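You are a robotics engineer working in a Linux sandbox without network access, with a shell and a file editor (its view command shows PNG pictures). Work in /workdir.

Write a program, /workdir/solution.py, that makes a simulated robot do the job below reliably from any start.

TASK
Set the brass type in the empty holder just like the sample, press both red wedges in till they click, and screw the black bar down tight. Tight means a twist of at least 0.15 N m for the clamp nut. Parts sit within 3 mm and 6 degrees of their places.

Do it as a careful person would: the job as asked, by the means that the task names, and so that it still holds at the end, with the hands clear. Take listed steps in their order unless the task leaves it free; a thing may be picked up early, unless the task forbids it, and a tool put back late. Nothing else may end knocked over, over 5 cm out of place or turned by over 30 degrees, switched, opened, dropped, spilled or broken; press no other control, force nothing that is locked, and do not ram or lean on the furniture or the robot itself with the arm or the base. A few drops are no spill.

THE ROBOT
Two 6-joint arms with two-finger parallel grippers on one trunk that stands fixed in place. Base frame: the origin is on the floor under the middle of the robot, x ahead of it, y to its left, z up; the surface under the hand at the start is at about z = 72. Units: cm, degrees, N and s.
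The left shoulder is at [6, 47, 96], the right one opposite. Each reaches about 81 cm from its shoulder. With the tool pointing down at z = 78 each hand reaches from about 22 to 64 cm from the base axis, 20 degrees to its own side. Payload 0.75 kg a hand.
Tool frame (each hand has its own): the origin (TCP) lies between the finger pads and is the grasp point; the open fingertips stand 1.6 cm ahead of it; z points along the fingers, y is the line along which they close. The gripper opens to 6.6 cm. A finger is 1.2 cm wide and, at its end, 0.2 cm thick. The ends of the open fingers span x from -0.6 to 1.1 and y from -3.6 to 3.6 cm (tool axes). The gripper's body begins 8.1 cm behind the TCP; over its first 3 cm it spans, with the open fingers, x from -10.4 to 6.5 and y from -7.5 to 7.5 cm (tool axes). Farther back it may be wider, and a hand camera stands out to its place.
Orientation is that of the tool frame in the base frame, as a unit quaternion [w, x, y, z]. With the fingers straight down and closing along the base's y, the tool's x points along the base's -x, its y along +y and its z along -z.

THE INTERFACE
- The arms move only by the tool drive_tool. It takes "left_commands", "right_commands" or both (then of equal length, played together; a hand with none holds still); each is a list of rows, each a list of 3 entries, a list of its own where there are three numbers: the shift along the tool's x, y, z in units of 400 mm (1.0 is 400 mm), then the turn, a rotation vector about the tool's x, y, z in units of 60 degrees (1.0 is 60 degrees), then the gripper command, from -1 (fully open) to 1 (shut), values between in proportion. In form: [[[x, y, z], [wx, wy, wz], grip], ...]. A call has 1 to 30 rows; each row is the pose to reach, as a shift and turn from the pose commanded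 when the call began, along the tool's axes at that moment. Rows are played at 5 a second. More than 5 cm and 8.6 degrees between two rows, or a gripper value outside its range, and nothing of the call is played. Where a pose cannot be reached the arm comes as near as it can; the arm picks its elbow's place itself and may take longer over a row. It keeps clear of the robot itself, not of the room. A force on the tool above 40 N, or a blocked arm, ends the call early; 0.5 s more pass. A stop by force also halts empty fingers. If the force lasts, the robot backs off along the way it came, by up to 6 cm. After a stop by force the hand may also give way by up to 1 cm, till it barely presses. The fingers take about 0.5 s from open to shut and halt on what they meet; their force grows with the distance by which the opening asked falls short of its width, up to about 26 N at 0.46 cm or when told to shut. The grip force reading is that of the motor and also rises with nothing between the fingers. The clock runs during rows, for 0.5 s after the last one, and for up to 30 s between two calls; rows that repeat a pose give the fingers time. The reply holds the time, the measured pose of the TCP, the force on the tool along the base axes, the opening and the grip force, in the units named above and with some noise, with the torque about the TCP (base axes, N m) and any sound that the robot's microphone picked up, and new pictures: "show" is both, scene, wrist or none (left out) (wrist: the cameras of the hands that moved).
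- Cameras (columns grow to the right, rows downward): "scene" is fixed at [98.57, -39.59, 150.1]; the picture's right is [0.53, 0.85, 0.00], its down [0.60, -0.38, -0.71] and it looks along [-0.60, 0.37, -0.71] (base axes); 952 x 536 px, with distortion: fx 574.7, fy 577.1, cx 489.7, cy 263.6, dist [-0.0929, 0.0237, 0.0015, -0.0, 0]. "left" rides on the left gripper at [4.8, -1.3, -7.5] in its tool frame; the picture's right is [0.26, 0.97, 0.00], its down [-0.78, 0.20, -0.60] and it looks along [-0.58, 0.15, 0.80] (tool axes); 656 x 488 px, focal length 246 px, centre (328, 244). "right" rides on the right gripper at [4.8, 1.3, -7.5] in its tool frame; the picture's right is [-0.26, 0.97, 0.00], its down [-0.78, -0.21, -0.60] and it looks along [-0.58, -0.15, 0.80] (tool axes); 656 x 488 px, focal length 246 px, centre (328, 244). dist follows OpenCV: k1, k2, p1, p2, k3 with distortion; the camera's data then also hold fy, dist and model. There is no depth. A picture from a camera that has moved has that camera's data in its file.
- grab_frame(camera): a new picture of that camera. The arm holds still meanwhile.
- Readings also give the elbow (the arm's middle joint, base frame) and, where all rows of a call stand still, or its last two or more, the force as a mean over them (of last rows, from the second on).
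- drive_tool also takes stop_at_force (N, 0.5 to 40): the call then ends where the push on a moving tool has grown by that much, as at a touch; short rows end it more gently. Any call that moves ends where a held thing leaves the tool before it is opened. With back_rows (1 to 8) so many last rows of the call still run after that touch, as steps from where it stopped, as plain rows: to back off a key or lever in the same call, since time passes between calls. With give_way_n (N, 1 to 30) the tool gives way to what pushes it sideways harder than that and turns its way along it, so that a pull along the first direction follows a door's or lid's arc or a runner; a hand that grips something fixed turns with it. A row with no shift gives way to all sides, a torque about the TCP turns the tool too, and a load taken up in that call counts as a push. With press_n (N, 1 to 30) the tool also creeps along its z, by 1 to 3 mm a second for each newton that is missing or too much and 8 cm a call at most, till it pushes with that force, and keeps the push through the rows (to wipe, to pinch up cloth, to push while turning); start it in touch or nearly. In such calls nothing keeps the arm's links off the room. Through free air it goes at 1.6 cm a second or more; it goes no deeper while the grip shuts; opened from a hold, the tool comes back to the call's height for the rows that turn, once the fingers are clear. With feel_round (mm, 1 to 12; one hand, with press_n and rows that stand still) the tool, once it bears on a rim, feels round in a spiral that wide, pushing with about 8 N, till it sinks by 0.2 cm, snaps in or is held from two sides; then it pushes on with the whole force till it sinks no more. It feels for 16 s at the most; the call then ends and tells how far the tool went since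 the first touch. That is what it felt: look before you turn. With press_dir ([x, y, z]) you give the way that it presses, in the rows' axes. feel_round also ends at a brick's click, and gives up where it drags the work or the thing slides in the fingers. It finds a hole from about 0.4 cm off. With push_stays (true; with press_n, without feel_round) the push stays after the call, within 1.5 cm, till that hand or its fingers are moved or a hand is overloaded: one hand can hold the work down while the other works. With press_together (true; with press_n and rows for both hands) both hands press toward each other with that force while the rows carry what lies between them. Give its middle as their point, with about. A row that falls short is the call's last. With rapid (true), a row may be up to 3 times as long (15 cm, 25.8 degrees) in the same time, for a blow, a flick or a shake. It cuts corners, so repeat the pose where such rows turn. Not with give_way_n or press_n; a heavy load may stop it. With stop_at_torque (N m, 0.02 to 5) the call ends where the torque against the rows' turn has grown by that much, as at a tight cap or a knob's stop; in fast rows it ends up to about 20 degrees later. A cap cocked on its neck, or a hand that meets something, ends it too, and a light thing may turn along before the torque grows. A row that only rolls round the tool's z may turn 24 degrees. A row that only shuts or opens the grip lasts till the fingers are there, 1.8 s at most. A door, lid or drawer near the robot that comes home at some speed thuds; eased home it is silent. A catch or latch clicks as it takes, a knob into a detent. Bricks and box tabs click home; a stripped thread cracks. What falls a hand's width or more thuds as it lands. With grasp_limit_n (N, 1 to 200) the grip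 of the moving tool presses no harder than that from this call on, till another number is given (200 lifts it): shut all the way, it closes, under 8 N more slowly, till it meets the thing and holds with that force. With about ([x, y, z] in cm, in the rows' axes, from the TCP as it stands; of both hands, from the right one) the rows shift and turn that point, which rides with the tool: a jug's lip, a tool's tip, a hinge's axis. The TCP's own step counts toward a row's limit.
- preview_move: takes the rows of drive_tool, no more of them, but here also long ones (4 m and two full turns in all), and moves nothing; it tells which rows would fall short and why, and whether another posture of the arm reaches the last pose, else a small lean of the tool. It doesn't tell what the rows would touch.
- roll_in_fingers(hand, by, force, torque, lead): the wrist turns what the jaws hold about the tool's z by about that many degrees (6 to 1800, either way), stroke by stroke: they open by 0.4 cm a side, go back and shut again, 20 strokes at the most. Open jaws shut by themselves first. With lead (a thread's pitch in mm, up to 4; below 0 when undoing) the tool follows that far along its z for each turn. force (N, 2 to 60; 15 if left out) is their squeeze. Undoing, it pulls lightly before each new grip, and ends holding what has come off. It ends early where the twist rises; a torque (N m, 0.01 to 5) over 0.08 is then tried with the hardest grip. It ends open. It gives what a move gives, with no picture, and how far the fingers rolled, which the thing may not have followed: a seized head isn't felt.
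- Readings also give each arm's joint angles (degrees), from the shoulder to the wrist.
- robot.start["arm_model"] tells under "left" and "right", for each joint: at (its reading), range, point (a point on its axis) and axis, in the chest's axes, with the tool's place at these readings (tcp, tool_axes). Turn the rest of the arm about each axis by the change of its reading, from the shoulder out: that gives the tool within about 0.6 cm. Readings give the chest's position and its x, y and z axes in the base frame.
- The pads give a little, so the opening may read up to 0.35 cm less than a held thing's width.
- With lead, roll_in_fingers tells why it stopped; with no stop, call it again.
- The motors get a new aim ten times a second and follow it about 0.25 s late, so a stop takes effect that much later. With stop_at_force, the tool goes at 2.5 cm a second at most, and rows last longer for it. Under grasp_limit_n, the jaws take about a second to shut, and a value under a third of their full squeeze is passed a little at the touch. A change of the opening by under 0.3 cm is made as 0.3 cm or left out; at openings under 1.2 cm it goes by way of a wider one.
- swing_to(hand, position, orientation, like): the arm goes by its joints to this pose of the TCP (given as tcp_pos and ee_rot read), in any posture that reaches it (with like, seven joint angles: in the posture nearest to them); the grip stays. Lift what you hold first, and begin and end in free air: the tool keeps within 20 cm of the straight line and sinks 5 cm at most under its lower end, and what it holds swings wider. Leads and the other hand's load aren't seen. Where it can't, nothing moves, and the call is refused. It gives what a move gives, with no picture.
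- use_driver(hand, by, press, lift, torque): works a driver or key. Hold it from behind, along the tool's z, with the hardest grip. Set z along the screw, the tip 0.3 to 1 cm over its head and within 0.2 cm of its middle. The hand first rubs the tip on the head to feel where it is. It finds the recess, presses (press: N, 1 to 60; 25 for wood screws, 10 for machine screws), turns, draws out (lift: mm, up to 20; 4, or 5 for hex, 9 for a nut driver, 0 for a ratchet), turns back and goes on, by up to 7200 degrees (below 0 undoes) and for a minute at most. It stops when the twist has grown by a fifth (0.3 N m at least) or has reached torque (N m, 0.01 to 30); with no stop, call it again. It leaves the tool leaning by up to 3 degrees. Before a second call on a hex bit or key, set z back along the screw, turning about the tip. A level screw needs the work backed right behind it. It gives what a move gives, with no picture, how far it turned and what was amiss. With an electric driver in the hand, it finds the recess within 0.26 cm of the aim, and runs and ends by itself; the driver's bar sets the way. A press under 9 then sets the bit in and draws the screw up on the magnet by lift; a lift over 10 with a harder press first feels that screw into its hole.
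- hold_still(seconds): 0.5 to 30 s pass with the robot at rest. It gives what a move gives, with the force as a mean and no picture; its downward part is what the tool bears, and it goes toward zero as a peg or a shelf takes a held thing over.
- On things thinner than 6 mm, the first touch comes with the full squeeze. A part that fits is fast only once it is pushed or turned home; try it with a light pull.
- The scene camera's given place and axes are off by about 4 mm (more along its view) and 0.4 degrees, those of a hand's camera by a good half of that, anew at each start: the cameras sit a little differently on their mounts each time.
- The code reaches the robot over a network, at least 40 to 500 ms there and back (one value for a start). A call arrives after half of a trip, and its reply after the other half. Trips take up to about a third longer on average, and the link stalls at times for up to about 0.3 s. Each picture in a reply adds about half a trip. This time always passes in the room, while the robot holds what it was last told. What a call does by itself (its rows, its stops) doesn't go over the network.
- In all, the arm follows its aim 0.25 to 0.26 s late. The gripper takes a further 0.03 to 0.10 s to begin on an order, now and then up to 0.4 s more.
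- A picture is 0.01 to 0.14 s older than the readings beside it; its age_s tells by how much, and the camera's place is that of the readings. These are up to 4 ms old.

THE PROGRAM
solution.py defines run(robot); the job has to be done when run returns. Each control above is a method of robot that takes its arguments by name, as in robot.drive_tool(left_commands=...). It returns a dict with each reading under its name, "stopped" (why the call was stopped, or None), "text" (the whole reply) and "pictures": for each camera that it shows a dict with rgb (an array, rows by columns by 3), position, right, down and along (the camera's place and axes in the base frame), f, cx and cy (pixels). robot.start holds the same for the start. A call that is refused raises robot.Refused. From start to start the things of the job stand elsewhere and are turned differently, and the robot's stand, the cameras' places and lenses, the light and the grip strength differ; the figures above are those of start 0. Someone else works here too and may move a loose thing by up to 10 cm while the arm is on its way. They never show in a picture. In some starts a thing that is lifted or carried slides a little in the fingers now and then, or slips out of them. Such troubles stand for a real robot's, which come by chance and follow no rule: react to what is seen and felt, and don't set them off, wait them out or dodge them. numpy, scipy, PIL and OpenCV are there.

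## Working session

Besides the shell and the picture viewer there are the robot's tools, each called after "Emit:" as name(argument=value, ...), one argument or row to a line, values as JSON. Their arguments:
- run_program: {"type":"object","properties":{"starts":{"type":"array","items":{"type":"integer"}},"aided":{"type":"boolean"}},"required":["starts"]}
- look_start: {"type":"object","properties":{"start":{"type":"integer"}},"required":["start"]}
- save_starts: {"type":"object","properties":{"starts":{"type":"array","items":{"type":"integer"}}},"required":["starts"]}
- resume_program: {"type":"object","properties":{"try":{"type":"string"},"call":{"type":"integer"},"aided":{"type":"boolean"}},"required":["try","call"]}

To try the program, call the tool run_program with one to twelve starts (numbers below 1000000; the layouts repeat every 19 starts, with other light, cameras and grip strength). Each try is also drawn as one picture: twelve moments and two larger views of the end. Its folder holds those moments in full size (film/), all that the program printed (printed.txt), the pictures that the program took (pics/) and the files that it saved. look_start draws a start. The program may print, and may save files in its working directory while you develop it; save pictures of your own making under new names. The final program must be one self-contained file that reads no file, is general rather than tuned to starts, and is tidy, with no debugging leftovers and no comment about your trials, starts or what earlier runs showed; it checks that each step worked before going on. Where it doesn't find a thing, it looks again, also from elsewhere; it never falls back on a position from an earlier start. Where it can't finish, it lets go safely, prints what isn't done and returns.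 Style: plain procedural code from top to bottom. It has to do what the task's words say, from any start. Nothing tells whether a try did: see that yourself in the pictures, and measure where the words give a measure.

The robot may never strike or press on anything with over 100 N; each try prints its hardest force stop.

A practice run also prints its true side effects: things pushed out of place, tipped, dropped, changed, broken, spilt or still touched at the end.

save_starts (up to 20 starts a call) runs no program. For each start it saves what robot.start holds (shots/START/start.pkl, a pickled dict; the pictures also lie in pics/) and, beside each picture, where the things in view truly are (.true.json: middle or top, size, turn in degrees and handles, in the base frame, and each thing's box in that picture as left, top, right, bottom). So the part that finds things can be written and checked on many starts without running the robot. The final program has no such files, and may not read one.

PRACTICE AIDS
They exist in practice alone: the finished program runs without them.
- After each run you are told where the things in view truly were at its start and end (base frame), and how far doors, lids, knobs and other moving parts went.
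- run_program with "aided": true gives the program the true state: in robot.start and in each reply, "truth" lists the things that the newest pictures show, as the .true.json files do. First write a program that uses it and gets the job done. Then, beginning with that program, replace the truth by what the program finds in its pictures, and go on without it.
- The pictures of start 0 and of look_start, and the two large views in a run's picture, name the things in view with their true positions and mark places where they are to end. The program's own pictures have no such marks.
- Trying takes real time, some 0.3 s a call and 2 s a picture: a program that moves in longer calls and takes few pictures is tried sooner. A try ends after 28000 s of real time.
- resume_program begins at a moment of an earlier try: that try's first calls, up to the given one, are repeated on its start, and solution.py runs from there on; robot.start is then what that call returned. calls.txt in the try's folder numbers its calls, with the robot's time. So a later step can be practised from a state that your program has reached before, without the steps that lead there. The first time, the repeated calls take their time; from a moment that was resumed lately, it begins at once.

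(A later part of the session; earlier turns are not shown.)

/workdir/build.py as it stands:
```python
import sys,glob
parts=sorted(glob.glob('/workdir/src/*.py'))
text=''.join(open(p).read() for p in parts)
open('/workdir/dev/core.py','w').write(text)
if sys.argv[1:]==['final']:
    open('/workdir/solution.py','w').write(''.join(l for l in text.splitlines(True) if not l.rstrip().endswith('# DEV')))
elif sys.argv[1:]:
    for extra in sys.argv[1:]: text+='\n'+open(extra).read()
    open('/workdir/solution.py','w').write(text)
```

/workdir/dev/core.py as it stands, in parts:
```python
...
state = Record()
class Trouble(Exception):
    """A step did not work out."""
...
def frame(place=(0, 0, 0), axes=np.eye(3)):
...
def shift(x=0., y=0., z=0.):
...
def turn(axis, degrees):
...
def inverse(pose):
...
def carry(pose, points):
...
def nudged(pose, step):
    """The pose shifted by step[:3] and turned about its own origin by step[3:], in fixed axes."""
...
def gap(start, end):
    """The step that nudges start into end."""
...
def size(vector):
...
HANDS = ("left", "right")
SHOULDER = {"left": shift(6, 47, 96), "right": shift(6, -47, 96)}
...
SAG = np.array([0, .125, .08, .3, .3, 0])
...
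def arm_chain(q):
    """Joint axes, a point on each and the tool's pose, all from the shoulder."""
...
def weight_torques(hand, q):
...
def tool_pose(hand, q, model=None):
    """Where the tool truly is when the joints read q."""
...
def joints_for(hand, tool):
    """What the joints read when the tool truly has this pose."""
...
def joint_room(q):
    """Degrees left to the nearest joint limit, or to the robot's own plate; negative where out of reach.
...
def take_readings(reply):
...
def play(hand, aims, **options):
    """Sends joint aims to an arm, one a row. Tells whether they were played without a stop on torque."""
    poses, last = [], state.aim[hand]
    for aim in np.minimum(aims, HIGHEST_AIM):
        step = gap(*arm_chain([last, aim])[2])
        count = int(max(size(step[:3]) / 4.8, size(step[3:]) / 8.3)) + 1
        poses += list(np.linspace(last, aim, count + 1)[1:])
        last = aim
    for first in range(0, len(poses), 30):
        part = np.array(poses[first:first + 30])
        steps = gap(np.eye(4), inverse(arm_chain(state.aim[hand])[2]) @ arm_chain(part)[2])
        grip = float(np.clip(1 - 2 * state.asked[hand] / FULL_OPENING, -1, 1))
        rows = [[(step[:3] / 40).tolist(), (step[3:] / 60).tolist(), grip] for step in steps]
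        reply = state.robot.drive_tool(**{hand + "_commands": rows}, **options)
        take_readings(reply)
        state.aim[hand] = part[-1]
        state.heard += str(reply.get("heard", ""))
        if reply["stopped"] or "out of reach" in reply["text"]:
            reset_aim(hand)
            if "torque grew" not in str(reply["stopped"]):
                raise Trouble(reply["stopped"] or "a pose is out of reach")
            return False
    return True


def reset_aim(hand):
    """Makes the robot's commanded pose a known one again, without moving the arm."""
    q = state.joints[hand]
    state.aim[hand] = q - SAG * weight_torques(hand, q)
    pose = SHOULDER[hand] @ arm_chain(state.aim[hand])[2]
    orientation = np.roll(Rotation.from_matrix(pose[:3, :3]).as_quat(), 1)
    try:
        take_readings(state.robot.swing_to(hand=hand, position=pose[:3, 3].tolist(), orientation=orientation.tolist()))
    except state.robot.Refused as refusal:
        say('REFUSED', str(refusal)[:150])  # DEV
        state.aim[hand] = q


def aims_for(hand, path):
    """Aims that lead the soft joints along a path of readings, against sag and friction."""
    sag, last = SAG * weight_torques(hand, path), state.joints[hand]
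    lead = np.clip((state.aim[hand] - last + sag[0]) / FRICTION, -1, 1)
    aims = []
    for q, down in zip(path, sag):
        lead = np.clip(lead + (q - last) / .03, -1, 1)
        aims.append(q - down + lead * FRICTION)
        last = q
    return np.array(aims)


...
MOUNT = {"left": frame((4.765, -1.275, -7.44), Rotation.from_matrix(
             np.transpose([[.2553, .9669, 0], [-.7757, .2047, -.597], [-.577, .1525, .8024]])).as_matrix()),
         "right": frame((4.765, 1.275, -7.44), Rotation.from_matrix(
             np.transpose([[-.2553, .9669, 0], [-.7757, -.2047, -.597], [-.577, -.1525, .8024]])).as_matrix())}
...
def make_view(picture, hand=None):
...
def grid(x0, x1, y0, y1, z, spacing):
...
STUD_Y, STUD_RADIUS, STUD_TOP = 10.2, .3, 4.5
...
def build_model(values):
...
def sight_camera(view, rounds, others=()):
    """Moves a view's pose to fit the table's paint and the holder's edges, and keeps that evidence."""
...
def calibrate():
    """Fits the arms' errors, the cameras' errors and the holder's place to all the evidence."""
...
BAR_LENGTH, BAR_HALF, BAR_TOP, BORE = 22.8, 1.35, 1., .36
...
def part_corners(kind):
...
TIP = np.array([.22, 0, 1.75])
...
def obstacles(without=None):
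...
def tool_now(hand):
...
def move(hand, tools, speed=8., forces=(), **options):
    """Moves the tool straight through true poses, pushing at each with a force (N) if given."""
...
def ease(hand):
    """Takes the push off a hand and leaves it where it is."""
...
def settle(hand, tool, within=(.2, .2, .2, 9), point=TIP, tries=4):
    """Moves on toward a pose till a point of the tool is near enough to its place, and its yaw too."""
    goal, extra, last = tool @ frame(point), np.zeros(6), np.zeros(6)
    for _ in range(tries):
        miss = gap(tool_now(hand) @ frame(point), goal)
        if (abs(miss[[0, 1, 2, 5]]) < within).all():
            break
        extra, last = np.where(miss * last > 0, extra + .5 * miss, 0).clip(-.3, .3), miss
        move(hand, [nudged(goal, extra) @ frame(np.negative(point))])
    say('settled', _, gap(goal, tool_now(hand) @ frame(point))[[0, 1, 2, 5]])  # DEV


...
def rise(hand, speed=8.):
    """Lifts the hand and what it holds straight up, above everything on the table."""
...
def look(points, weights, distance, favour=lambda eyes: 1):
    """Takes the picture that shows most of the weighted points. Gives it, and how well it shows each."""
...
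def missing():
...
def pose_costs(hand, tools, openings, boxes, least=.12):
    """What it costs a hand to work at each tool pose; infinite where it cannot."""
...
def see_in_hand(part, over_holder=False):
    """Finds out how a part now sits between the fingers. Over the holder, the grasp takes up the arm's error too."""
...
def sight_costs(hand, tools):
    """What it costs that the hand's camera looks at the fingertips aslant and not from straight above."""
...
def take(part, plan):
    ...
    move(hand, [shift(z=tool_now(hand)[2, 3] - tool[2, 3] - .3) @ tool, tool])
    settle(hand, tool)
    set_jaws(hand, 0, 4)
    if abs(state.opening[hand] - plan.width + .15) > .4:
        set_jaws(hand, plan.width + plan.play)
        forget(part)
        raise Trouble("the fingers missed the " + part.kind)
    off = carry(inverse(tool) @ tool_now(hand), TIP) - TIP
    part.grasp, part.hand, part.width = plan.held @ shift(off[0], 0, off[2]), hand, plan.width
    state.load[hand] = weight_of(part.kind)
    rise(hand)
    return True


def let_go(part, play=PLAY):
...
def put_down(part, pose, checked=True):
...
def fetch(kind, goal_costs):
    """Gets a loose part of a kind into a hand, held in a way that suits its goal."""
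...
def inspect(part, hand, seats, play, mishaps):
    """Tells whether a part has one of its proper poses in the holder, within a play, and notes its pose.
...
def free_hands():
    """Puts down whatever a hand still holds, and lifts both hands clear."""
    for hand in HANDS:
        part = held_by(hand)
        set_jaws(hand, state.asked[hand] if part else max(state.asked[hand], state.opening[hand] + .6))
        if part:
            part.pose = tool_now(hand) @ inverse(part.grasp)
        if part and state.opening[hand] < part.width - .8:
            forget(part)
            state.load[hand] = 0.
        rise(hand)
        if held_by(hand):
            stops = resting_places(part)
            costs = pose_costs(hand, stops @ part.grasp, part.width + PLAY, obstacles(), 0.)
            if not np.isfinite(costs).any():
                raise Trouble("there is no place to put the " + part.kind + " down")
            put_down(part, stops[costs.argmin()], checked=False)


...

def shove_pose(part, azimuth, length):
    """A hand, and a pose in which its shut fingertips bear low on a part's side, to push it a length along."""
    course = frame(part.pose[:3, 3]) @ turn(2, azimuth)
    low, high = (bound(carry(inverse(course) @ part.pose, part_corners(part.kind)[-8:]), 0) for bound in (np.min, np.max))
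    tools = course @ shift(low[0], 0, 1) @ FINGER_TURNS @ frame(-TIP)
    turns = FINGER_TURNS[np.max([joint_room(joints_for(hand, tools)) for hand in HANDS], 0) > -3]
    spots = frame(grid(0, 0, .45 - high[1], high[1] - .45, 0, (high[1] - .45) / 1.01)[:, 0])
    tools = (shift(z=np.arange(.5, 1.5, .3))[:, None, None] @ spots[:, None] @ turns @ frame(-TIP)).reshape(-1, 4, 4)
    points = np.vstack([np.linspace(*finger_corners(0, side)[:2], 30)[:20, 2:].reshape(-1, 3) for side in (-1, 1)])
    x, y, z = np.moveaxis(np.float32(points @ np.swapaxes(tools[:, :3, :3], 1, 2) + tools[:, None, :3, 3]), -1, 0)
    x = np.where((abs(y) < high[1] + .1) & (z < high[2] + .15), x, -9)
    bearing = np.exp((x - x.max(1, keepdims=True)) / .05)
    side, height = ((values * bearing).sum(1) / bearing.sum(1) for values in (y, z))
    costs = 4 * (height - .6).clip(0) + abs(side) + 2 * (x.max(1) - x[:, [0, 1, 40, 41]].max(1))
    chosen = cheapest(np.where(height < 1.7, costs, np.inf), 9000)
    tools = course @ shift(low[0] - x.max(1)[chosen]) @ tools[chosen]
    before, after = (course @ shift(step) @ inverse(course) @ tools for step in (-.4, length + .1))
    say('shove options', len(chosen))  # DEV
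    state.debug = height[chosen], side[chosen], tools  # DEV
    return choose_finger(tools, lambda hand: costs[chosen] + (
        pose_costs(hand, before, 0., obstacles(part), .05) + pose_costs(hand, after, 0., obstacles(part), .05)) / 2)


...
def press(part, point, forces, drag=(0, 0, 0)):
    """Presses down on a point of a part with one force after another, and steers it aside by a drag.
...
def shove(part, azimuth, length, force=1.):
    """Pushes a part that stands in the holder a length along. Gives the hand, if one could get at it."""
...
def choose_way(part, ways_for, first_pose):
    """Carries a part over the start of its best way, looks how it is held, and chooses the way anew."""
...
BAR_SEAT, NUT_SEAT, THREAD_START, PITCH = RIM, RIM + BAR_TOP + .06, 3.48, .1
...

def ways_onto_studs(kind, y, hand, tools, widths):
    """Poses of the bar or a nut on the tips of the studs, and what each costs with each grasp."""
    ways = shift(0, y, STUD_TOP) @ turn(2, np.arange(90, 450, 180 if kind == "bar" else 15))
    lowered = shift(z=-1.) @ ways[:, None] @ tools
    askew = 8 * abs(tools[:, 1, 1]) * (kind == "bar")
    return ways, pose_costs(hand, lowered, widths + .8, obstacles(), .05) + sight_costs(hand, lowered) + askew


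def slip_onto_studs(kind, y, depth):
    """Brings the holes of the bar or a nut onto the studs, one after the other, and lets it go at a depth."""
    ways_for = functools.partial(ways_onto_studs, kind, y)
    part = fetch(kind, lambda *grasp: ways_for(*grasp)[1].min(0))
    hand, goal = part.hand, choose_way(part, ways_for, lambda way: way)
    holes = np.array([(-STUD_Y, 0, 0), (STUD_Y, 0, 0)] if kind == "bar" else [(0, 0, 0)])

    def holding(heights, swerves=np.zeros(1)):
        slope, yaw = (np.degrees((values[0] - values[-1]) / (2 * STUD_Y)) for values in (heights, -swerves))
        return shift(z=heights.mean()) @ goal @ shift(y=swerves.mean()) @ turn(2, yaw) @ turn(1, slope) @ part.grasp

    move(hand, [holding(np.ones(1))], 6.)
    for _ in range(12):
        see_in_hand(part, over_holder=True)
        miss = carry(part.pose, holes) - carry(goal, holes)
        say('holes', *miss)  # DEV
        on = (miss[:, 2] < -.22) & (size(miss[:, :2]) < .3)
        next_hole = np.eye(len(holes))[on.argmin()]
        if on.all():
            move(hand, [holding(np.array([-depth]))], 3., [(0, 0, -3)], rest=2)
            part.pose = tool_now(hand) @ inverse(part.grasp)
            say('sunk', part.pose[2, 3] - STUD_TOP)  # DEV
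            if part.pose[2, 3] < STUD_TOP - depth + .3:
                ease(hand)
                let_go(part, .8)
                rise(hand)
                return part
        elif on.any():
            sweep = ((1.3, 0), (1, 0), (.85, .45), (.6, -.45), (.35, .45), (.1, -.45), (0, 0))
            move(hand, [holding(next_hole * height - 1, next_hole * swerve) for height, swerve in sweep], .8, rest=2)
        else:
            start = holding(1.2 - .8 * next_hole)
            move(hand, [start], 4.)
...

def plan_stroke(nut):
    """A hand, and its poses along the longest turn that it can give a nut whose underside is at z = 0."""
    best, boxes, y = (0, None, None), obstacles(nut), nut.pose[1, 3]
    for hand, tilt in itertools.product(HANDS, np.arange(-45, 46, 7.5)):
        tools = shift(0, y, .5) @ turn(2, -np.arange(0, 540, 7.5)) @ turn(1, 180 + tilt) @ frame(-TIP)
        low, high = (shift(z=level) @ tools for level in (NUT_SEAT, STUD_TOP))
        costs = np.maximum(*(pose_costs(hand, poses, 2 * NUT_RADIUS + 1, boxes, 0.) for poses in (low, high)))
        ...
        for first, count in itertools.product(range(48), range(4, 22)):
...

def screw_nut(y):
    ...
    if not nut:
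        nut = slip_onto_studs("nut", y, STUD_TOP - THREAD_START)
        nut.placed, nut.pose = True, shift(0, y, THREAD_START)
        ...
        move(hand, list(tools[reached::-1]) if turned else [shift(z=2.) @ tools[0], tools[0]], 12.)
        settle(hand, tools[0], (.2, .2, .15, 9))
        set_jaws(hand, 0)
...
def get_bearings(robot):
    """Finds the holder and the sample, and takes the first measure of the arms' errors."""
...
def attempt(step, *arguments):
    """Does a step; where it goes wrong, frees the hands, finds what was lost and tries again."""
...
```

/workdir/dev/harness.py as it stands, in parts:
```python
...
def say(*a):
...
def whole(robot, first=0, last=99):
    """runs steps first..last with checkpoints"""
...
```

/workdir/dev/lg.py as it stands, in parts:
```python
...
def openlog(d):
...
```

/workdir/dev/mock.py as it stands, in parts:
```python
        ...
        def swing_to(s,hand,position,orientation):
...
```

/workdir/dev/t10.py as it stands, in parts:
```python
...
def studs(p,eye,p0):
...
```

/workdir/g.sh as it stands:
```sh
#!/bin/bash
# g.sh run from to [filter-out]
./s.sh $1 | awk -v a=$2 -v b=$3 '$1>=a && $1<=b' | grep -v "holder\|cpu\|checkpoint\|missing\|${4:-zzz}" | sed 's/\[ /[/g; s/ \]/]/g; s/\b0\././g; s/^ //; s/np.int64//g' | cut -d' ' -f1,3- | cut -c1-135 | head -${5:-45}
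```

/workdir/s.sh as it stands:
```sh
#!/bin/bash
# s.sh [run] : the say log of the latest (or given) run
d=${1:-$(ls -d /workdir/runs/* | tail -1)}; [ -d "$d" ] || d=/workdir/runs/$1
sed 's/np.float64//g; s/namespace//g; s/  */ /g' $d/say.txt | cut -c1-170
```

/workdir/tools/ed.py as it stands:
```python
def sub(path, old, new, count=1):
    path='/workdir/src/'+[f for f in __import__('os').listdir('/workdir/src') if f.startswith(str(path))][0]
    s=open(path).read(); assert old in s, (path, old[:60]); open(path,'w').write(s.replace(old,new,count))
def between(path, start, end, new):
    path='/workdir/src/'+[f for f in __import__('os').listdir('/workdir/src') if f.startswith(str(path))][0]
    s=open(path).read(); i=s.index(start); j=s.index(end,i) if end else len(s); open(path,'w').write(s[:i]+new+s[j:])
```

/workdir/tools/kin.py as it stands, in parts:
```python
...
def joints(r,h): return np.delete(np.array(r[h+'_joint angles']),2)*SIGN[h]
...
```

```bash
cd /workdir; ./s.sh 033_start0 | awk '/stroke/{p=1} p' | grep -v "holder\|cpu\|checkp\|missing\|settled" | sed 's/\[ /[/g; s/\b0\././g' | cut -d' ' -f2,4- | cut -c1-110 | awk 'NR<5 || (NR>11 && NR<32) || NR>40' | head -40; for s in 16 3; do echo == $s; ./s.sh 033_start$s | awk '/STEP 15/{p=1} p' | grep -v "holder\|cpu\|checkp\|missing" | sed 's/\[ /[/g; s/\b0\././g' | cut -d' ' -f2,4- | cut -c1-130 | head -22; done; cat dev/t41.py
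```

```text
121 stroke right 21 7.5
129 turned 150.0 .0 True 2.09 [-.03 -10.17 3.82] [-.02 .03 .04]
137 turned 150.0 150.0 True 2.09 [-.08 -10.12 3.64] [.14 -.08 .06]
141 turned 150.0 300.0 True 2.09 [-.03 -10.19 3.98] [-.01 .03 .05]
178 turned 150.0 1500.0 True 2.05 [.04 -10.21 3.65] [-.01 .06 .03]
183 turned 150.0 1650.0 True 2.05 [.03 -10.21 3.55] [.02 .01 .04]
188 turned 150.0 1800.0 True 2.05 [-.04 -10.13 3.56] [.13 -.07 .02]
196 turned 150.0 1950.0 True 2.05 [.03 -10.23 3.45] [.03 .04 .07]
203 turned 120.0 2100.0 False 2.05 [-.01 -10.19 3.51] [.03 -.02 .07]
208 turned 7.5 2220.0 False 2.05 [.02 -10.27 3.52] [.01 .08 .06]
210 STEP 17 screwing a nut down
210 plan nut right 5.58 [-4.09 -13.87 . . . -. ] tilt .01 w 2.16 [-13. -8. . . . 90.]
217 in hand nut .58 2.07 [-.03 .02 .03 .03 -.01 . ]
220 plan nut left 1.62 [-12.89 -7.91 . . . 90. ] tilt 22.5 w 2.16 False
232 in hand nut .45 2.05 [-.17 -.02 .31 -.02 -.04 -.01]
232 way 3 [. 10.2 4.5 . . 135. ] .44
234 in hand nut .45 2.05 [.04 -.04 -.07 -.02 .04 -.01]
234 holes [.04 -.2 .98]
244 in hand nut .52 2.05 [.01 -.01 -.05 -.01 .11 -. ]
244 holes [-.03 -.01 -.68]
245 sunk -.94
248 stroke left 19 15.0
257 turned 135.0 .0 True 2.05 [.04 10.28 3.82] [-.02 -.17 .05]
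261 turned 135.0 135.0 True 2.07 [.02 10.17 3.86] [.08 -.01 .04]
329 turned 135.0 135.0 True 2.05 [.02 10.21 3.59] [-.06 -.11 .04]
336 turned 135.0 270.0 True 2.11 [.06 10.3 3.41] [.13 .13 .03]
344 turned 135.0 405.0 True 2.05 [.07 10.28 3.46] [.09 .02 .05]
352 turned 135.0 540.0 True 2.09 [.08 10.35 3.21] [. -.22 .04]
356 turned 135.0 675.0 True 2.05 [.05 10.25 3.41] [.11 .06 .09]
364 turned 135.0 810.0 True 2.11 [.03 10.21 3.24] [-.02 -.14 .06]
372 turned 135.0 945.0 True 2.05 [-. 10.13 3.27] [.01 .1 .05]
377 turned 67.5 1080.0 False 2.05 [.27 10.1 3.34] [.09 -.06 .08]
386 turned 7.5 1147.5 False 2.03 [-.39 10.06 3.47] [.13 .02 .05]
== 16
25 STEP 15 laying the bar on
25 plan bar right 6.77 [-9.72 -26.5 -. -.01 -.01 91. ] tilt 29.99 w 1.6 False
30 settled 1 [-.11 .13 .02 .04]
34 in hand bar .73 1.54 [-.01 .02 .06 -.89 3.26 1.45]
34 way 0 [. . 4.5 . . 90. ] inf
36 in hand bar .7 1.54 [.02 .03 -.05 .03 -.42 .04]
36 holes [-.2 -.24 .61] [-.29 -.24 .73]
36 TROUBLE a pose is out of reach
39 TROUBLE there is no place to put the bar down
42 TROUBLE there is no place to put the bar down
45 TROUBLE there is no place to put the bar down
48 TROUBLE there is no place to put the bar down
51 TROUBLE there is no place to put the bar down
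54 TROUBLE there is no place to put the bar down
57 TROUBLE there is no place to put the bar down
60 TROUBLE there is no place to put the bar down
63 TROUBLE there is no place to put the bar down
66 TROUBLE there is no place to put the bar down
69 TROUBLE there is no place to put the bar down
== 3
40 STEP 15 laying the bar on
40 plan bar right 1.14 [-7.89 -27.44 -.01 -.02 .03 93.11] tilt 22.5 w 1.6 False
44 settled 0 [.03 .01 .18 .04]
46 TROUBLE the fingers missed the bar
51 plan bar right 1.18 [-5.19 -31.87 -.01 -.04 .03 94.25] tilt 22.49 w 1.6 False
54 settled 0 [-.03 .09 .15 -.25]
58 in hand bar .63 1.54 [-.03 -. .02 .08 .48 -.07]
58 way 1 [. . 4.5 -. -. -90. ] .92
60 in hand bar .6 1.54 [. .04 . .05 -.13 .16]
60 holes [-.36 .01 .87] [-.28 .01 .88]
63 settled 2 [-. .03 -.13 .01]
65 in hand bar .67 1.54 [-. .02 .03 .17 .3 .79]
65 holes [-.06 -.08 -.83] [-.3 -.06 -.12]
67 in hand bar .58 1.54 [.06 -.02 .05 -.51 4.15 -.27]
67 holes [-. -.06 -1.93] [-. -.06 -1.7 ]
67 TROUBLE a pose is out of reach
73 TROUBLE stopped in row 5 (right hand): the force on the tool passed its limit at 40 N (the readings are from after the stop); t
79 TROUBLE stopped in row 4 (right hand): the held thing left the tool; the commanded pose is now the measured one
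91 stray bar [-6.74 -1.85 2. ] .06 [-6.78 -1.76 3.6 -.49 6.18 -129.47]
110 stray bar [-6.74 -1.85 2. ] .1 [-6.63 -1.73 7.87 2.57 .88 -129.72]
130 stray bar [-6.74 -1.85 2. ] .07 [-6.74 -1.83 5.29 3.65 1.98 -131.52]
148 stray bar [-6.74 -1.85 2. ] .08 [-6.63 -1.82 5.76 2.08 -1.17 -130.09]
from lg import *
import sys
run,a,b=sys.argv[1],int(sys.argv[2]),int(sys.argv[3])
L=openlog(run);inv=inverse(nudged(state.site,state.values[:6]));ref=None
for e in L:
    if a<=e['n']<=b:
        h=(e['moved'] or [e['kw'].get('hand','left')])[0];state.model=build_model(e['values']);state.load=e['load'];T=tool_pose(h,e['q'][h]);tip=carry(T,TIP)
        ref=T if ref is None else ref;q=e['q'][h]
        t=[t for t in e.get('truth',[]) if 'bar' in t['name']]
        print(e['n'],e['rows'],tip,gap(ref,T)[3:].round(1),(e['aim'][h]-q+SAG*weight_torques(h,q)).round(1),*['%s y%d t%d'%(carry(inv,x['centre']).round(1),x['yaw'],x['tilt']) for x in t])
print(q,e['load'])
```

```bash
cd /workdir; ./g.sh 033_start0 262 330 settled | cut -c1-120; cd dev; python - <<'E'
from lg import *
core.say=lambda *a:None
for run in ('033_start16','033_start3','033_start0'):
    L=openlog(run);state.load=dict(left=.37,right=.37)
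    print(run,state.site[:2,3])
    for hand in HANDS:
        out=[]
        for tilt in range(0,53,7):
            best=-99
            for flip in (0,180):
                T=shift(z=STUD_TOP+1.6-np.array([0,1.]))@turn(1,180-tilt)@turn(2,flip)@frame(-TIP)
                out.append(int(joint_room(joints_for(hand,T)).min()))
        print(hand,out[::2],out[1::2])
E
```

```text
269 turned 135.0 270.0 True 2.05 [.05 10.29 3.7] [.01 -.14 .04]
273 turned 135.0 405.0 True 2.07 [.01 10.16 3.72] [.07 .07 .06]
281 turned 135.0 540.0 True 2.05 [.04 10.29 3.49] [.07 -.04 .06]
289 turned 135.0 675.0 True 2.09 [.05 10.27 3.58] [. -.08 .02]
297 turned 135.0 810.0 True 2.05 [.04 10.19 3.99] [.05 -.03 .05]
305 turned 135.0 945.0 True 2.09 [.05 10.28 3.58] [.09 -.03 .06]
313 TROUBLE the fingers missed the nut
316 stroke left 19 15.0
325 turned 135.0 .0 True 2.09 [.05 10.28 3.41] [-.03 -.15 .04]
329 turned 135.0 135.0 True 2.05 [.02 10.21 3.59] [-.06 -.11 .04]
033_start16 [57.25 -1.25]
left [-99, -99, -99, -99, -99, -99, -99, -21] [-99, -99, -99, -99, -99, -99, -99, -19]
right [-99, -99, -99, -99, -99, -99, -12, -3] [-99, -99, -99, -99, -99, -99, -10, -3]
033_start3 [57.   -6.75]
left [-99, -99, -99, -99, -99, -99, -99, -99] [-99, -99, -99, -99, -99, -99, -99, -99]
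right [-99, -99, -99, 3, 19, 28, 30, 29] [-99, -99, -99, 6, 21, 29, 30, 28]
033_start0 [51.75 -0.5 ]
left [-99, -99, -99, -99, -99, -2, 5, 8] [-99, -99, -99, -99, -21, 0, 6, 8]
right [-99, -99, -99, -99, 2, 13, 19, 20] [-99, -99, -99, -99, 4, 15, 19, 20]
```

```bash
cd /workdir/dev; python - <<'E'
from lg import *
L=openlog('033_start0');inv=inverse(nudged(state.site,state.values[:6]))
for e in L:
    if 303<=e['n']<=314:
        h=e['moved'][0];state.model=build_model(e['values']);state.load=e['load'];T=tool_pose(h,e['q'][h])
        print(e['n'],e['rows'],carry(T,TIP),e[h+'_width'],e[h+'_grasp_force'],e['asked'][h].__round__(2),e['q'][h].round(0),e['clock'])
E
```

```text
303 3 [ 0.01 10.16  3.62] 3.15 0.0 3.16 [-46.  64.  40.  20.  73. -80.] 655.0
304 3 [ 0.   10.25  3.62] 2.09 25.8 0.0 [-46.  64.  40.  20.  73. -80.] 656.4
305 20 [ 0.05 10.28  3.58] 2.09 26.0 0.0 [-36.  63.  42. -10.  71.  73.] 661.0
306 2 [ 0.28 10.07  3.74] 3.19 0.0 3.16 [-36.  64.  41. -11.  72.  73.] 662.3
307 20 [0.24 9.98 3.74] 3.19 0.1 3.16 [-46.  64.  40.  20.  73. -79.] 666.9
308 3 [0.22 9.94 3.95] 3.19 0.1 3.16 [-46.  64.  39.  20.  73. -79.] 668.1
309 3 [0.15 9.98 3.72] 3.19 0.0 3.16 [-46.  64.  40.  20.  73. -79.] 669.3
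310 3 [-0.04 10.33  3.21] 3.19 0.0 3.16 [-46.  64.  42.  20.  72. -80.] 670.7
311 3 [0.37 9.84 4.41] 3.19 0.1 3.16 [-46.  64.  39.  20.  73. -80.] 671.9
312 3 [0.68 9.89 4.88] 0.0 20.5 0.0 [-45.  64.  38.  20.  74. -80.] 673.3
313 3 [0.76 9.77 4.84] 3.19 0.0 3.16 [-45.  64.  38.  20.  73. -80.] 674.7
314 3 [0.71 9.72 4.82] 3.8 0.0 3.79 [-45.  64.  38.  20.  73. -80.] 676.1
```

```bash
cd /workdir/dev; python - <<'E'
from lg import *
L=openlog('033_start0');inv=inverse(nudged(state.site,state.values[:6]))
for e in L:
    if 299<=e['n']<=314:
        h=e['moved'][0];state.model=build_model(e['values']);state.load=e['load'];q=e['q'][h];T=tool_pose(h,q)
        print(e['n'],e['rows'],carry(T,TIP),q[:3],'aim',e['aim'][h][:3],(e['aim'][h]-q+SAG*weight_torques(h,q)))
E
```

```text
299 20 [ 0.21 10.06  3.74] [-45.61  64.18  39.93] aim [-45.88  62.56  40.61] [-0.28 -0.06  1.07  0.15 -0.44 -0.48]
300 3 [ 0.19 10.01  3.99] [-45.65  64.25  39.3 ] aim [-45.88  61.26  41.41] [-0.23 -1.42  2.5   0.22 -1.42 -0.49]
301 3 [ 0.06 10.09  3.55] [-45.66  64.16  40.33] aim [-45.65  60.92  42.37] [ 0.01 -1.67  2.42  0.27 -1.16 -0.65]
302 3 [-0.07 10.21  3.32] [-45.64  64.08  40.92] aim [-45.36  60.57  42.82] [ 0.28 -1.95  2.28  0.32 -1.02 -0.58]
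303 3 [ 0.01 10.16  3.62] [-45.64  64.11  40.27] aim [-45.5   60.87  41.83] [ 0.15 -1.68  1.94  0.32 -1.1  -0.6 ]
304 3 [ 0.   10.25  3.62] [-45.6   64.08  40.32] aim [-45.5   60.87  41.83] [ 0.1  -1.65  1.89  0.3  -1.21 -0.61]
305 20 [ 0.05 10.28  3.58] [-35.78  63.29  41.84] aim [-35.58  61.5   42.72] [ 0.21 -0.24  1.26 -0.42 -1.21  0.75]
306 2 [ 0.28 10.07  3.74] [-35.76  63.67  40.82] aim [-35.58  61.5   42.72] [ 0.18 -0.61  2.28 -0.22 -1.39  0.77]
307 20 [0.24 9.98 3.74] [-45.61  64.36  39.58] aim [-45.88  62.59  40.61] [-0.27 -0.2   1.42  0.26 -0.54 -0.69]
308 3 [0.22 9.94 3.95] [-45.63  64.32  39.22] aim [-45.88  61.29  41.41] [-0.26 -1.46  2.58  0.37 -1.3  -0.7 ]
309 3 [0.15 9.98 3.72] [-45.64  64.28  39.73] aim [-45.89  60.92  42.45] [-0.25 -1.8   3.1   0.49 -1.42 -0.91]
310 3 [-0.04 10.33  3.21] [-45.66  63.88  41.61] aim [-45.85  60.57  43.2 ] [-0.19 -1.75  1.97  0.06 -0.73 -0.72]
311 3 [0.37 9.84 4.41] [-45.67  63.99  39.04] aim [-45.68  61.36  40.49] [-0.02 -1.06  1.84 -0.12 -0.97 -0.52]
312 3 [0.68 9.89 4.88] [-45.41  63.88  38.35] aim [-45.68  61.36  40.49] [-0.28 -0.95  2.53 -0.   -1.38 -0.62]
313 3 [0.76 9.77 4.84] [-45.42  63.86  38.49] aim [-45.68  61.36  40.49] [-0.26 -0.93  2.38 -0.01 -0.83 -0.44]
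314 3 [0.71 9.72 4.82] [-45.42  63.86  38.49] aim [-45.68  61.36  40.49] [-0.26 -0.93  2.38  0.21 -0.84 -0.43]
```

```bash
cd /workdir/dev; cat > t52.py <<'E'
from lg import *
import sys
def span(q): return size(arm_chain(q)[1][3])
for run in sys.argv[1:]:
    L=openlog(run);R={h:[] for h in HANDS};prev={}
    for e in L:
        if e['name']=='drive_tool':
            h=e['moved'][0];state.load=e['load'];q=e['q'][h];a=e['aim'][h]
            d=a-e['aim0'][h]
            if abs(d).max()>.01:
                want=a+SAG*weight_torques(h,q)
                R[h].append((e['n'],span(q)-span(want),q[2],*(q-want)))
    for h in HANDS:
        r=np.array(R[h])
        if len(r)<30: continue
        x=r[:,1];m=x.mean();y=x-m
        print(run,h,len(r),'mean %.2f sd %.2f'%(m,x.std()),'ac',np.array([np.mean(y[k:]*y[:-k])/y.var() for k in (1,2,4,8,16)]),'joint mean',r[:,3:].mean(0),'blocks',np.array([b.mean() for b in np.array_split(x,6)]))
E
python t52.py 033_start0 032_start6 032_start16 032_start0
```

```text
033_start0 left 122 mean 0.22 sd 0.12 ac [0.57 0.36 0.12 0.02 0.08] joint mean [-0.02  0.98 -1.53 -0.06  0.8   0.21] blocks [0.18 0.25 0.28 0.27 0.23 0.14]
033_start0 right 134 mean -0.02 sd 0.10 ac [ 0.07  0.07  0.01 -0.01 -0.23] joint mean [-0.   -0.12  0.06  0.03  0.2  -0.01] blocks [-0.03 -0.04 -0.02 -0.01 -0.01 -0.  ]
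032_start6 left 252 mean -0.01 sd 0.14 ac [0.28 0.04 0.1  0.09 0.01] joint mean [ 0.03 -0.15  0.06  0.09  0.11 -0.04] blocks [-0.04 -0.06 -0.02  0.04 -0.01  0.05]
032_start16 left 163 mean -0.05 sd 0.12 ac [ 0.37  0.25 -0.1  -0.02 -0.  ] joint mean [ 0.03 -0.35  0.22 -0.   -0.01  0.06] blocks [-0.07 -0.04 -0.04 -0.08 -0.04 -0.01]
032_start16 right 195 mean -0.03 sd 0.12 ac [ 0.26  0.11 -0.02 -0.02  0.03] joint mean [-0.01 -0.11  0.19  0.11  0.08 -0.1 ] blocks [-0.03 -0.01 -0.   -0.05 -0.02 -0.09]
032_start0 left 179 mean -0.07 sd 0.14 ac [ 0.19  0.13  0.03 -0.09 -0.11] joint mean [ 0.15 -0.49  0.29  0.05  0.06  0.05] blocks [-0.07 -0.02 -0.09 -0.06 -0.05 -0.12]
032_start0 right 109 mean -0.04 sd 0.14 ac [-0.    0.11 -0.07 -0.02 -0.09] joint mean [ 0.06 -0.13  0.22  0.05 -0.06  0.03] blocks [-0.07 -0.02 -0.04 -0.09 -0.03  0.02]
```

```bash
cd /workdir/dev; python - <<'E'
from lg import *
def span(q): return size(arm_chain(q)[1][3])
L=openlog('033_start0');k=0
for e in L:
    if e['name']!='drive_tool' or e['stopped'] or 'reach' in e['text']: print(e['n'],e['name'],e['kw'].get('hand'),e['moved'],e['stopped'],e['text'][:150].replace('\n',' '))
    elif e['moved'][0]=='left' and k<16:
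        h='left';state.load=e['load'];q=e['q'][h];a=e['aim'][h];want=a+SAG*weight_torques(h,q);k+=1
        if abs(a-e['aim0'][h]).max()>.01: print('  ',e['n'],e['rows'],q.round(0),gap(arm_chain(want)[2],arm_chain(q)[2]),round(span(q)-span(want),2))
E
```

```text
1 swing_to left [] None clock: 1.2 left_tcp_pos: [40.56, 30.03, 104.11] left_ee_rot: [-0.01, 0.001, 1.0, 0.004] left_ft_force: [0.6, 0.7, 0.4] left_wrist_torque: [0.02, -0.04
2 swing_to right [] None clock: 2.3 left_tcp_pos: [40.56, 30.03, 104.11] left_ee_rot: [-0.01, 0.001, 1.0, 0.004] left_ft_force: [0.7, 0.0, -0.4] left_wrist_torque: [0.06, 0.04
   3 9 [ 10. -30. 110.   0.  90.  -0.] [ 0.15 -0.15 -0.06 -0.01  0.19 -0.14] 0.05
   13 14 [-26.  45.  54.   2.  88.   9.] [-0.02  0.29  0.54 -0.18 -0.41  0.32] -0.17
   15 8 [-40.  37.  72.  20.  55. -30.] [-0.13  0.06 -0.62  0.21  0.72 -0.03] -0.04
   17 7 [-28.  22.  94.   3.  67. -11.] [-0.23 -0.41 -0.22  0.2   0.02  0.03] -0.03
   19 12 [  9. -30. 110.   0.  90.  -1.] [ 0.31 -0.28 -0.11  0.06  0.01  0.04] 0.03
202 drive_tool None ['right'] stopped in row 18 (right hand): the torque grew by the amount asked; the commanded pose is now the measured one clock: 451.1 left_tcp_pos: [28.64, 50.79, 110.41] left_ee_rot: [0.088, -0.087, 0.992, 0.008] left_ft_force: [-0.1, -0.3, -0.1] left_wrist_torque: [-0.
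203 swing_to right [] None clock: 451.9 left_tcp_pos: [28.64, 50.79, 110.41] left_ee_rot: [0.088, -0.087, 0.992, 0.008] left_ft_force: [0.3, -0.2, 0.2] left_wrist_torque: [0.02,
207 drive_tool None ['right'] stopped in row 3 (right hand): the torque grew by the amount asked; the commanded pose is now the measured one clock: 460.1 left_tcp_pos: [28.64, 50.79, 110.41] left_ee_rot: [0.088, -0.087, 0.992, 0.008] left_ft_force: [0.1, -0.4, 0.0] left_wrist_torque: [-0.06
208 swing_to right [] None clock: 460.9 left_tcp_pos: [28.64, 50.79, 110.41] left_ee_rot: [0.088, -0.087, 0.992, 0.008] left_ft_force: [0.6, -0.1, -0.1] left_wrist_torque: [0.0,
   222 30 [-58.  54.  51.  11.  55. 149.] [ 0.11 -0.35  0.27 -0.25  0.12  0.32] 0.34
   223 5 [-62.  59.  47.  12.  52. 159.] [ 0.4  -0.1   0.32 -0.23 -0.05  0.54] 0.24
   225 6 [-62.  64.  48.  13.  47. 158.] [-0.05 -0.24  0.42  0.11 -0.12 -0.03] 0.17
   226 3 [-62.  64.  48.  12.  47. 159.] [ 0.31 -0.04 -0.49  0.19  0.27  0.35] 0.32
   227 3 [-62.  64.  49.  12.  46. 159.] [ 0.31 -0.1  -0.61  0.32  0.19 -0.11] 0.38
376 drive_tool None ['left'] stopped in row 10 (left hand): the torque grew by the amount asked; the commanded pose is now the measured one clock: 809.8 left_tcp_pos: [52.44, 8.82, 76.8] left_ee_rot: [0.137, 0.318, 0.938, -0.009] left_ft_force: [0.7, -0.9, -0.8] left_wrist_torque: [-0.05, 
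377 swing_to left [] None clock: 810.6 left_tcp_pos: [52.44, 8.81, 76.8] left_ee_rot: [0.138, 0.317, 0.938, -0.009] left_ft_force: [1.5, -0.4, -1.9] left_wrist_torque: [0.09, -
385 drive_tool None ['left'] stopped in row 3 (left hand): the torque grew by the amount asked; the commanded pose is now the measured one clock: 822.4 left_tcp_pos: [52.11, 8.6, 77.25] left_ee_rot: [0.153, -0.187, 0.969, 0.046] left_ft_force: [-2.8, 1.6, -3.2] left_wrist_torque: [-0.04, 
386 swing_to left [] None clock: 823.2 left_tcp_pos: [52.11, 8.6, 77.24] left_ee_rot: [0.153, -0.188, 0.969, 0.046] left_ft_force: [1.7, -3.3, 2.9] left_wrist_torque: [0.13, 0.
```

```bash
cd /workdir/tools; cat > e3.py <<'E'
from ed import *
sub(20,'''            reset_aim(hand)
            if "torque''','''            reset_aims()
            if "torque''')
between(20,'def reset_aim(hand)','def aims_for','''def reset_aims():
    """Makes the robot's commanded poses known ones again, without moving the arms."""
    for hand in HANDS:
        q = state.joints[hand]
        state.aim[hand] = q - SAG * weight_torques(hand, q)
        pose = SHOULDER[hand] @ arm_chain(state.aim[hand])[2]
        orientation = np.roll(Rotation.from_matrix(pose[:3, :3]).as_quat(), 1)
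        try:
            take_readings(state.robot.swing_to(hand=hand, position=pose[:3, 3].tolist(), orientation=orientation.tolist()))
        except state.robot.Refused:
            say('REFUSED', hand)  # DEV
            state.aim[hand] = q


''')
sub(95,'''    for hand in HANDS:
        reset_aim(hand)
        sight_camera(make_view(robot.start["pictures"][hand], hand), ((22, 0), (5, 0), (3, 3)))
    calibrate()
''','''    for hand in HANDS:
        sight_camera(make_view(robot.start["pictures"][hand], hand), ((22, 0), (5, 0), (3, 3)))
    calibrate()
    reset_aims()
''')
sub(60,'np.where(miss * last > 0, extra + .5 * miss, 0)','np.where(miss * last > .01, extra + .5 * miss, extra / 2)')
sub(70,'''part.grasp, part.hand, part.width = plan.held @ shift(off[0], 0, off[2]), hand, plan.width''',
'''part.grasp, part.hand, part.width, part.taken = plan.held @ shift(off[0], 0, off[2]), hand, plan.width, tool''')
sub(70,'''            if not np.isfinite(costs).any():
                raise Trouble("there is no place to put the " + part.kind + " down")
            put_down(part, stops[costs.argmin()], checked=False)''',
'''            put_down(part, stops[costs.argmin()] if np.isfinite(costs).any() else part.taken @ inverse(part.grasp), False)''')
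sub(70,'''def shove_pose(part, azimuth, length):
    """A hand, and a pose in which its shut fingertips bear low on a part's side, to push it a length along."""
    course = frame(part.pose[:3, 3]) @ turn(2, azimuth)
    low, high = (bound(carry(inverse(course) @ part.pose, part_corners(part.kind)[-8:]), 0) for bound in (np.min, np.max))
''','''def shove_pose(part, azimuth, length):
    """A hand, and a pose in which its shut fingertips bear low on a part's side, to push it a length along.

    Of the bar, the higher end is pushed.
    """
    pose, corners = part.pose, part_corners(part.kind)[-8:]
    if part.kind == "bar":
        pose, corners = pose @ shift(9.6 * np.sign(pose[2, 0])), part_corners("bar")[:8] * (.13, 1, 1)
    course = frame(pose[:3, 3]) @ turn(2, azimuth)
    low, high = (bound(carry(inverse(course) @ pose, corners), 0) for bound in (np.min, np.max))
''')
sub(70,'np.where(height < 1.7, costs, np.inf)','np.where(height < min(1.7, high[2] - .3), costs, np.inf)')
sub(70,'''    state.debug = height[chosen], side[chosen], tools  # DEV
''','')
between(90,'def ways_onto_studs','def plan_stroke','''def ways_onto_studs(kind, y, hand, tools, widths):
    """Poses of the bar or a nut on the tips of the studs, and what each costs with each grasp.

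    The part may swing between the jaws, most of all a bar that they hold a little askew; the arm needs room for that.
    """
    ways = shift(0, y, STUD_TOP) @ turn(2, np.arange(90, 450, 180 if kind == "bar" else 15))
    lowered = shift(z=-1.2) @ ways[:, None] @ tools
    swung = sum(pose_costs(hand, lowered @ frame(TIP) @ turn(1, swing) @ frame(-TIP), widths, [], 0).clip(0, 6) for swing in (-5, 5))
    askew = 1.5 * (abs(abs(tools[:, 1, 1]) - .35) < .25) * (kind == "bar")
    return ways, pose_costs(hand, lowered, widths + .8, obstacles(), .05) + sight_costs(hand, lowered) + swung / 2 + askew


def slip_onto_studs(kind, y):
    """Lowers the bar or a nut, with a little slope, till a hole has gone onto a stud, and lets it go."""
    ways_for = functools.partial(ways_onto_studs, kind, y)
    part = fetch(kind, lambda *grasp: ways_for(*grasp)[1].min(0))
    hand, goal = part.hand, choose_way(part, ways_for, lambda way: way)
    holes = np.array([(-STUD_Y, 0, 0), (STUD_Y, 0, 0)] if kind == "bar" else [(0, 0, 0)])
    first = holes[carry(inverse(part.grasp @ MOUNT[hand]), holes)[:, 1].argmin()]
    sloped = goal @ frame(first) @ turn(1, 2.2 * np.sign(first[0])) @ frame(-first)
    say('first', carry(goal, first), 'askew', np.degrees(np.arcsin(abs(part.grasp[1, 1]))), joints_for(hand, sloped @ part.grasp))  # DEV
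    for _ in range(8):
        move(hand, [shift(z=.6) @ sloped @ part.grasp], 6.)
        for height, tries in ((.4, 4), (.2, 2), (0, 2), (-.2, 1), (-.45, 1), (-.7, 1)):
            settle(hand, shift(z=height) @ sloped @ part.grasp, (.06, .06, .12, .6), carry(inverse(part.grasp), first), tries)
        see_in_hand(part, over_holder=True)
        miss = carry(part.pose, holes) - carry(goal, holes)
        say('holes', *miss)  # DEV
        on = (miss[:, 2] < -.35) & (size(miss[:, :2]) < .3)
        if on.all():
            move(hand, [shift(z=THREAD_START - part.pose[2, 3]) @ tool_now(hand)] * 2, 3., [(0, 0, 0), (0, 0, -4)], rest=2)
        if on.any():
            ease(hand)
            let_go(part, .8)
            rise(hand)
            return part
    raise Trouble("the " + kind + " did not go onto the studs")


def set_bar():
    """Lays the bar over the studs. An end that stays on top of its stud is pushed across till it drops."""
    part = slip_onto_studs("bar", 0)
    part.pose = seat = shift(z=BAR_SEAT) @ turn(2, 90 * np.sign(part.pose[1, 0]))
    mishaps = [shift(z=z) @ seat @ turn(1, slope) for z, slope in ((.8, 0), (1.6, 0), (2.6, 0), (.8, -4), (.8, 4), (1.4, -7), (1.4, 7))]
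    for tries_left in range(6, -1, -1):
        hand = look(grid(0, 0, -STUD_Y, STUD_Y, 3, 2)[0], np.ones(11), 18)[0].hand
        part.placed = inspect(part, hand, [seat], (.06, .06, .08, .3, .3, .3), mishaps)
        if part.placed:
            part.pose = seat
            return
        high_end = carry(part.pose, (STUD_Y * np.sign(part.pose[2, 0]), 0, 0))
        say('high end', high_end)  # DEV
        if missing() or abs(part.pose[:2, 3]).max() > .8 or not tries_left:
            break
        if high_end[2] < STUD_TOP - .5:
            press(part, high_end * (1, .83, 1) + (0, 0, BAR_TOP), (4, 8))
        elif not shove(part, 180 * (high_end[0] > .05), abs(high_end[0]) + .4):
            break
    raise Trouble("the bar does not lie on its seat")


''')
sub(90,'nut = slip_onto_studs("nut", y, STUD_TOP - THREAD_START)','nut = slip_onto_studs("nut", y)')
sub(90,'settle(hand, tools[0], (.2, .2, .15, 9))','settle(hand, tools[0], (.25, .25, .2, 9), tries=6)')
E
python e3.py; cd ..; grep -n "reset_aim" src/* dev/harness.py; cat > dev/clamp.py <<'E'
def main(robot):
    state.robot = robot
    get_bearings(robot)
    attempt(find_everything)
    whole(robot, 15, 15)
E
python build.py dev/harness.py dev/clamp.py; sed -n 1,40p dev/t36.py
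```

```text
src/20_arm.py:126:            reset_aims()
src/20_arm.py:133:def reset_aims():
src/95_job.py:16:    reset_aims()
from t24 import *
for n in map(int,sys.argv[1:]):
    load(n);line='%2d'%n;state.slots=slots();fill()
    for x in (ROW_X,-ROW_X):
        p=min((p for p in state.parts if p.kind=='wedge' and not p.placed),key=lambda p:taking_costs(p,grasps('wedge')).min())
        c,pl=chain(p,lambda h,t,w:ways_for_wedge(x,h,t,w)[1].min(0));line+=' W:'+c;p.hand=pl.hand
        ways,costs=ways_for_wedge(x,pl.hand,pl.grasp[None],np.array([pl.width]));w=ways[costs.argmin()];p.hand=None
        line+='[lean%d q%.0f]'%(np.degrees(np.arcsin(w[0,2])),joints_for(pl.hand,w@pl.grasp)[1])
        p.placed=True;p.pose=shift(x,WEDGE_Y,FLOOR)@turn(2,90);t0=time.time()
        h,t=poke_pose(p,carry(p.pose,(0,0,WEDGE_TOP)))
        line+='{%s t%d q%.1f %.0fs}'%(h[0],np.degrees(np.arccos(-t[2,2])),joints_for(h,t)[1],time.time()-t0) if h else '{X}'
    p=loose_parts('bar')[0];c,pl=chain(p,lambda h,t,w:ways_onto_studs('bar',0,h,t,w)[1].min(0));line+=' B:'+c+'[%.1f]'%abs(pl.grasp[1,1]);p.placed=True;p.pose=shift(z=BAR_SEAT)@turn(2,90)
    for y in (-STUD_Y,STUD_Y):
        p=min(loose_parts('nut'),key=lambda p:taking_costs(p,grasps('nut')).min())
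        c,pl=chain(p,lambda h,t,w:ways_onto_studs('nut',y,h,t,w)[1].min(0));line+=' N:'+c;p.placed=True;p.pose=shift(0,y,3.48)
        h,st=plan_stroke(p);line+='{%s %d}'%(h[0],7.5*(len(st)-1))
    print(line,flush=True)
```

```bash
cd /workdir/dev; (timeout 1500 python t36.py 0 1 2 3 4 5 6 7 8 9 > /tmp/t36a.txt 2>&1 &) ; (timeout 1500 python t36.py 10 11 12 13 14 15 16 17 18 > /tmp/t36b.txt 2>&1 &) ; sleep 1
```

```text
(no output)
```

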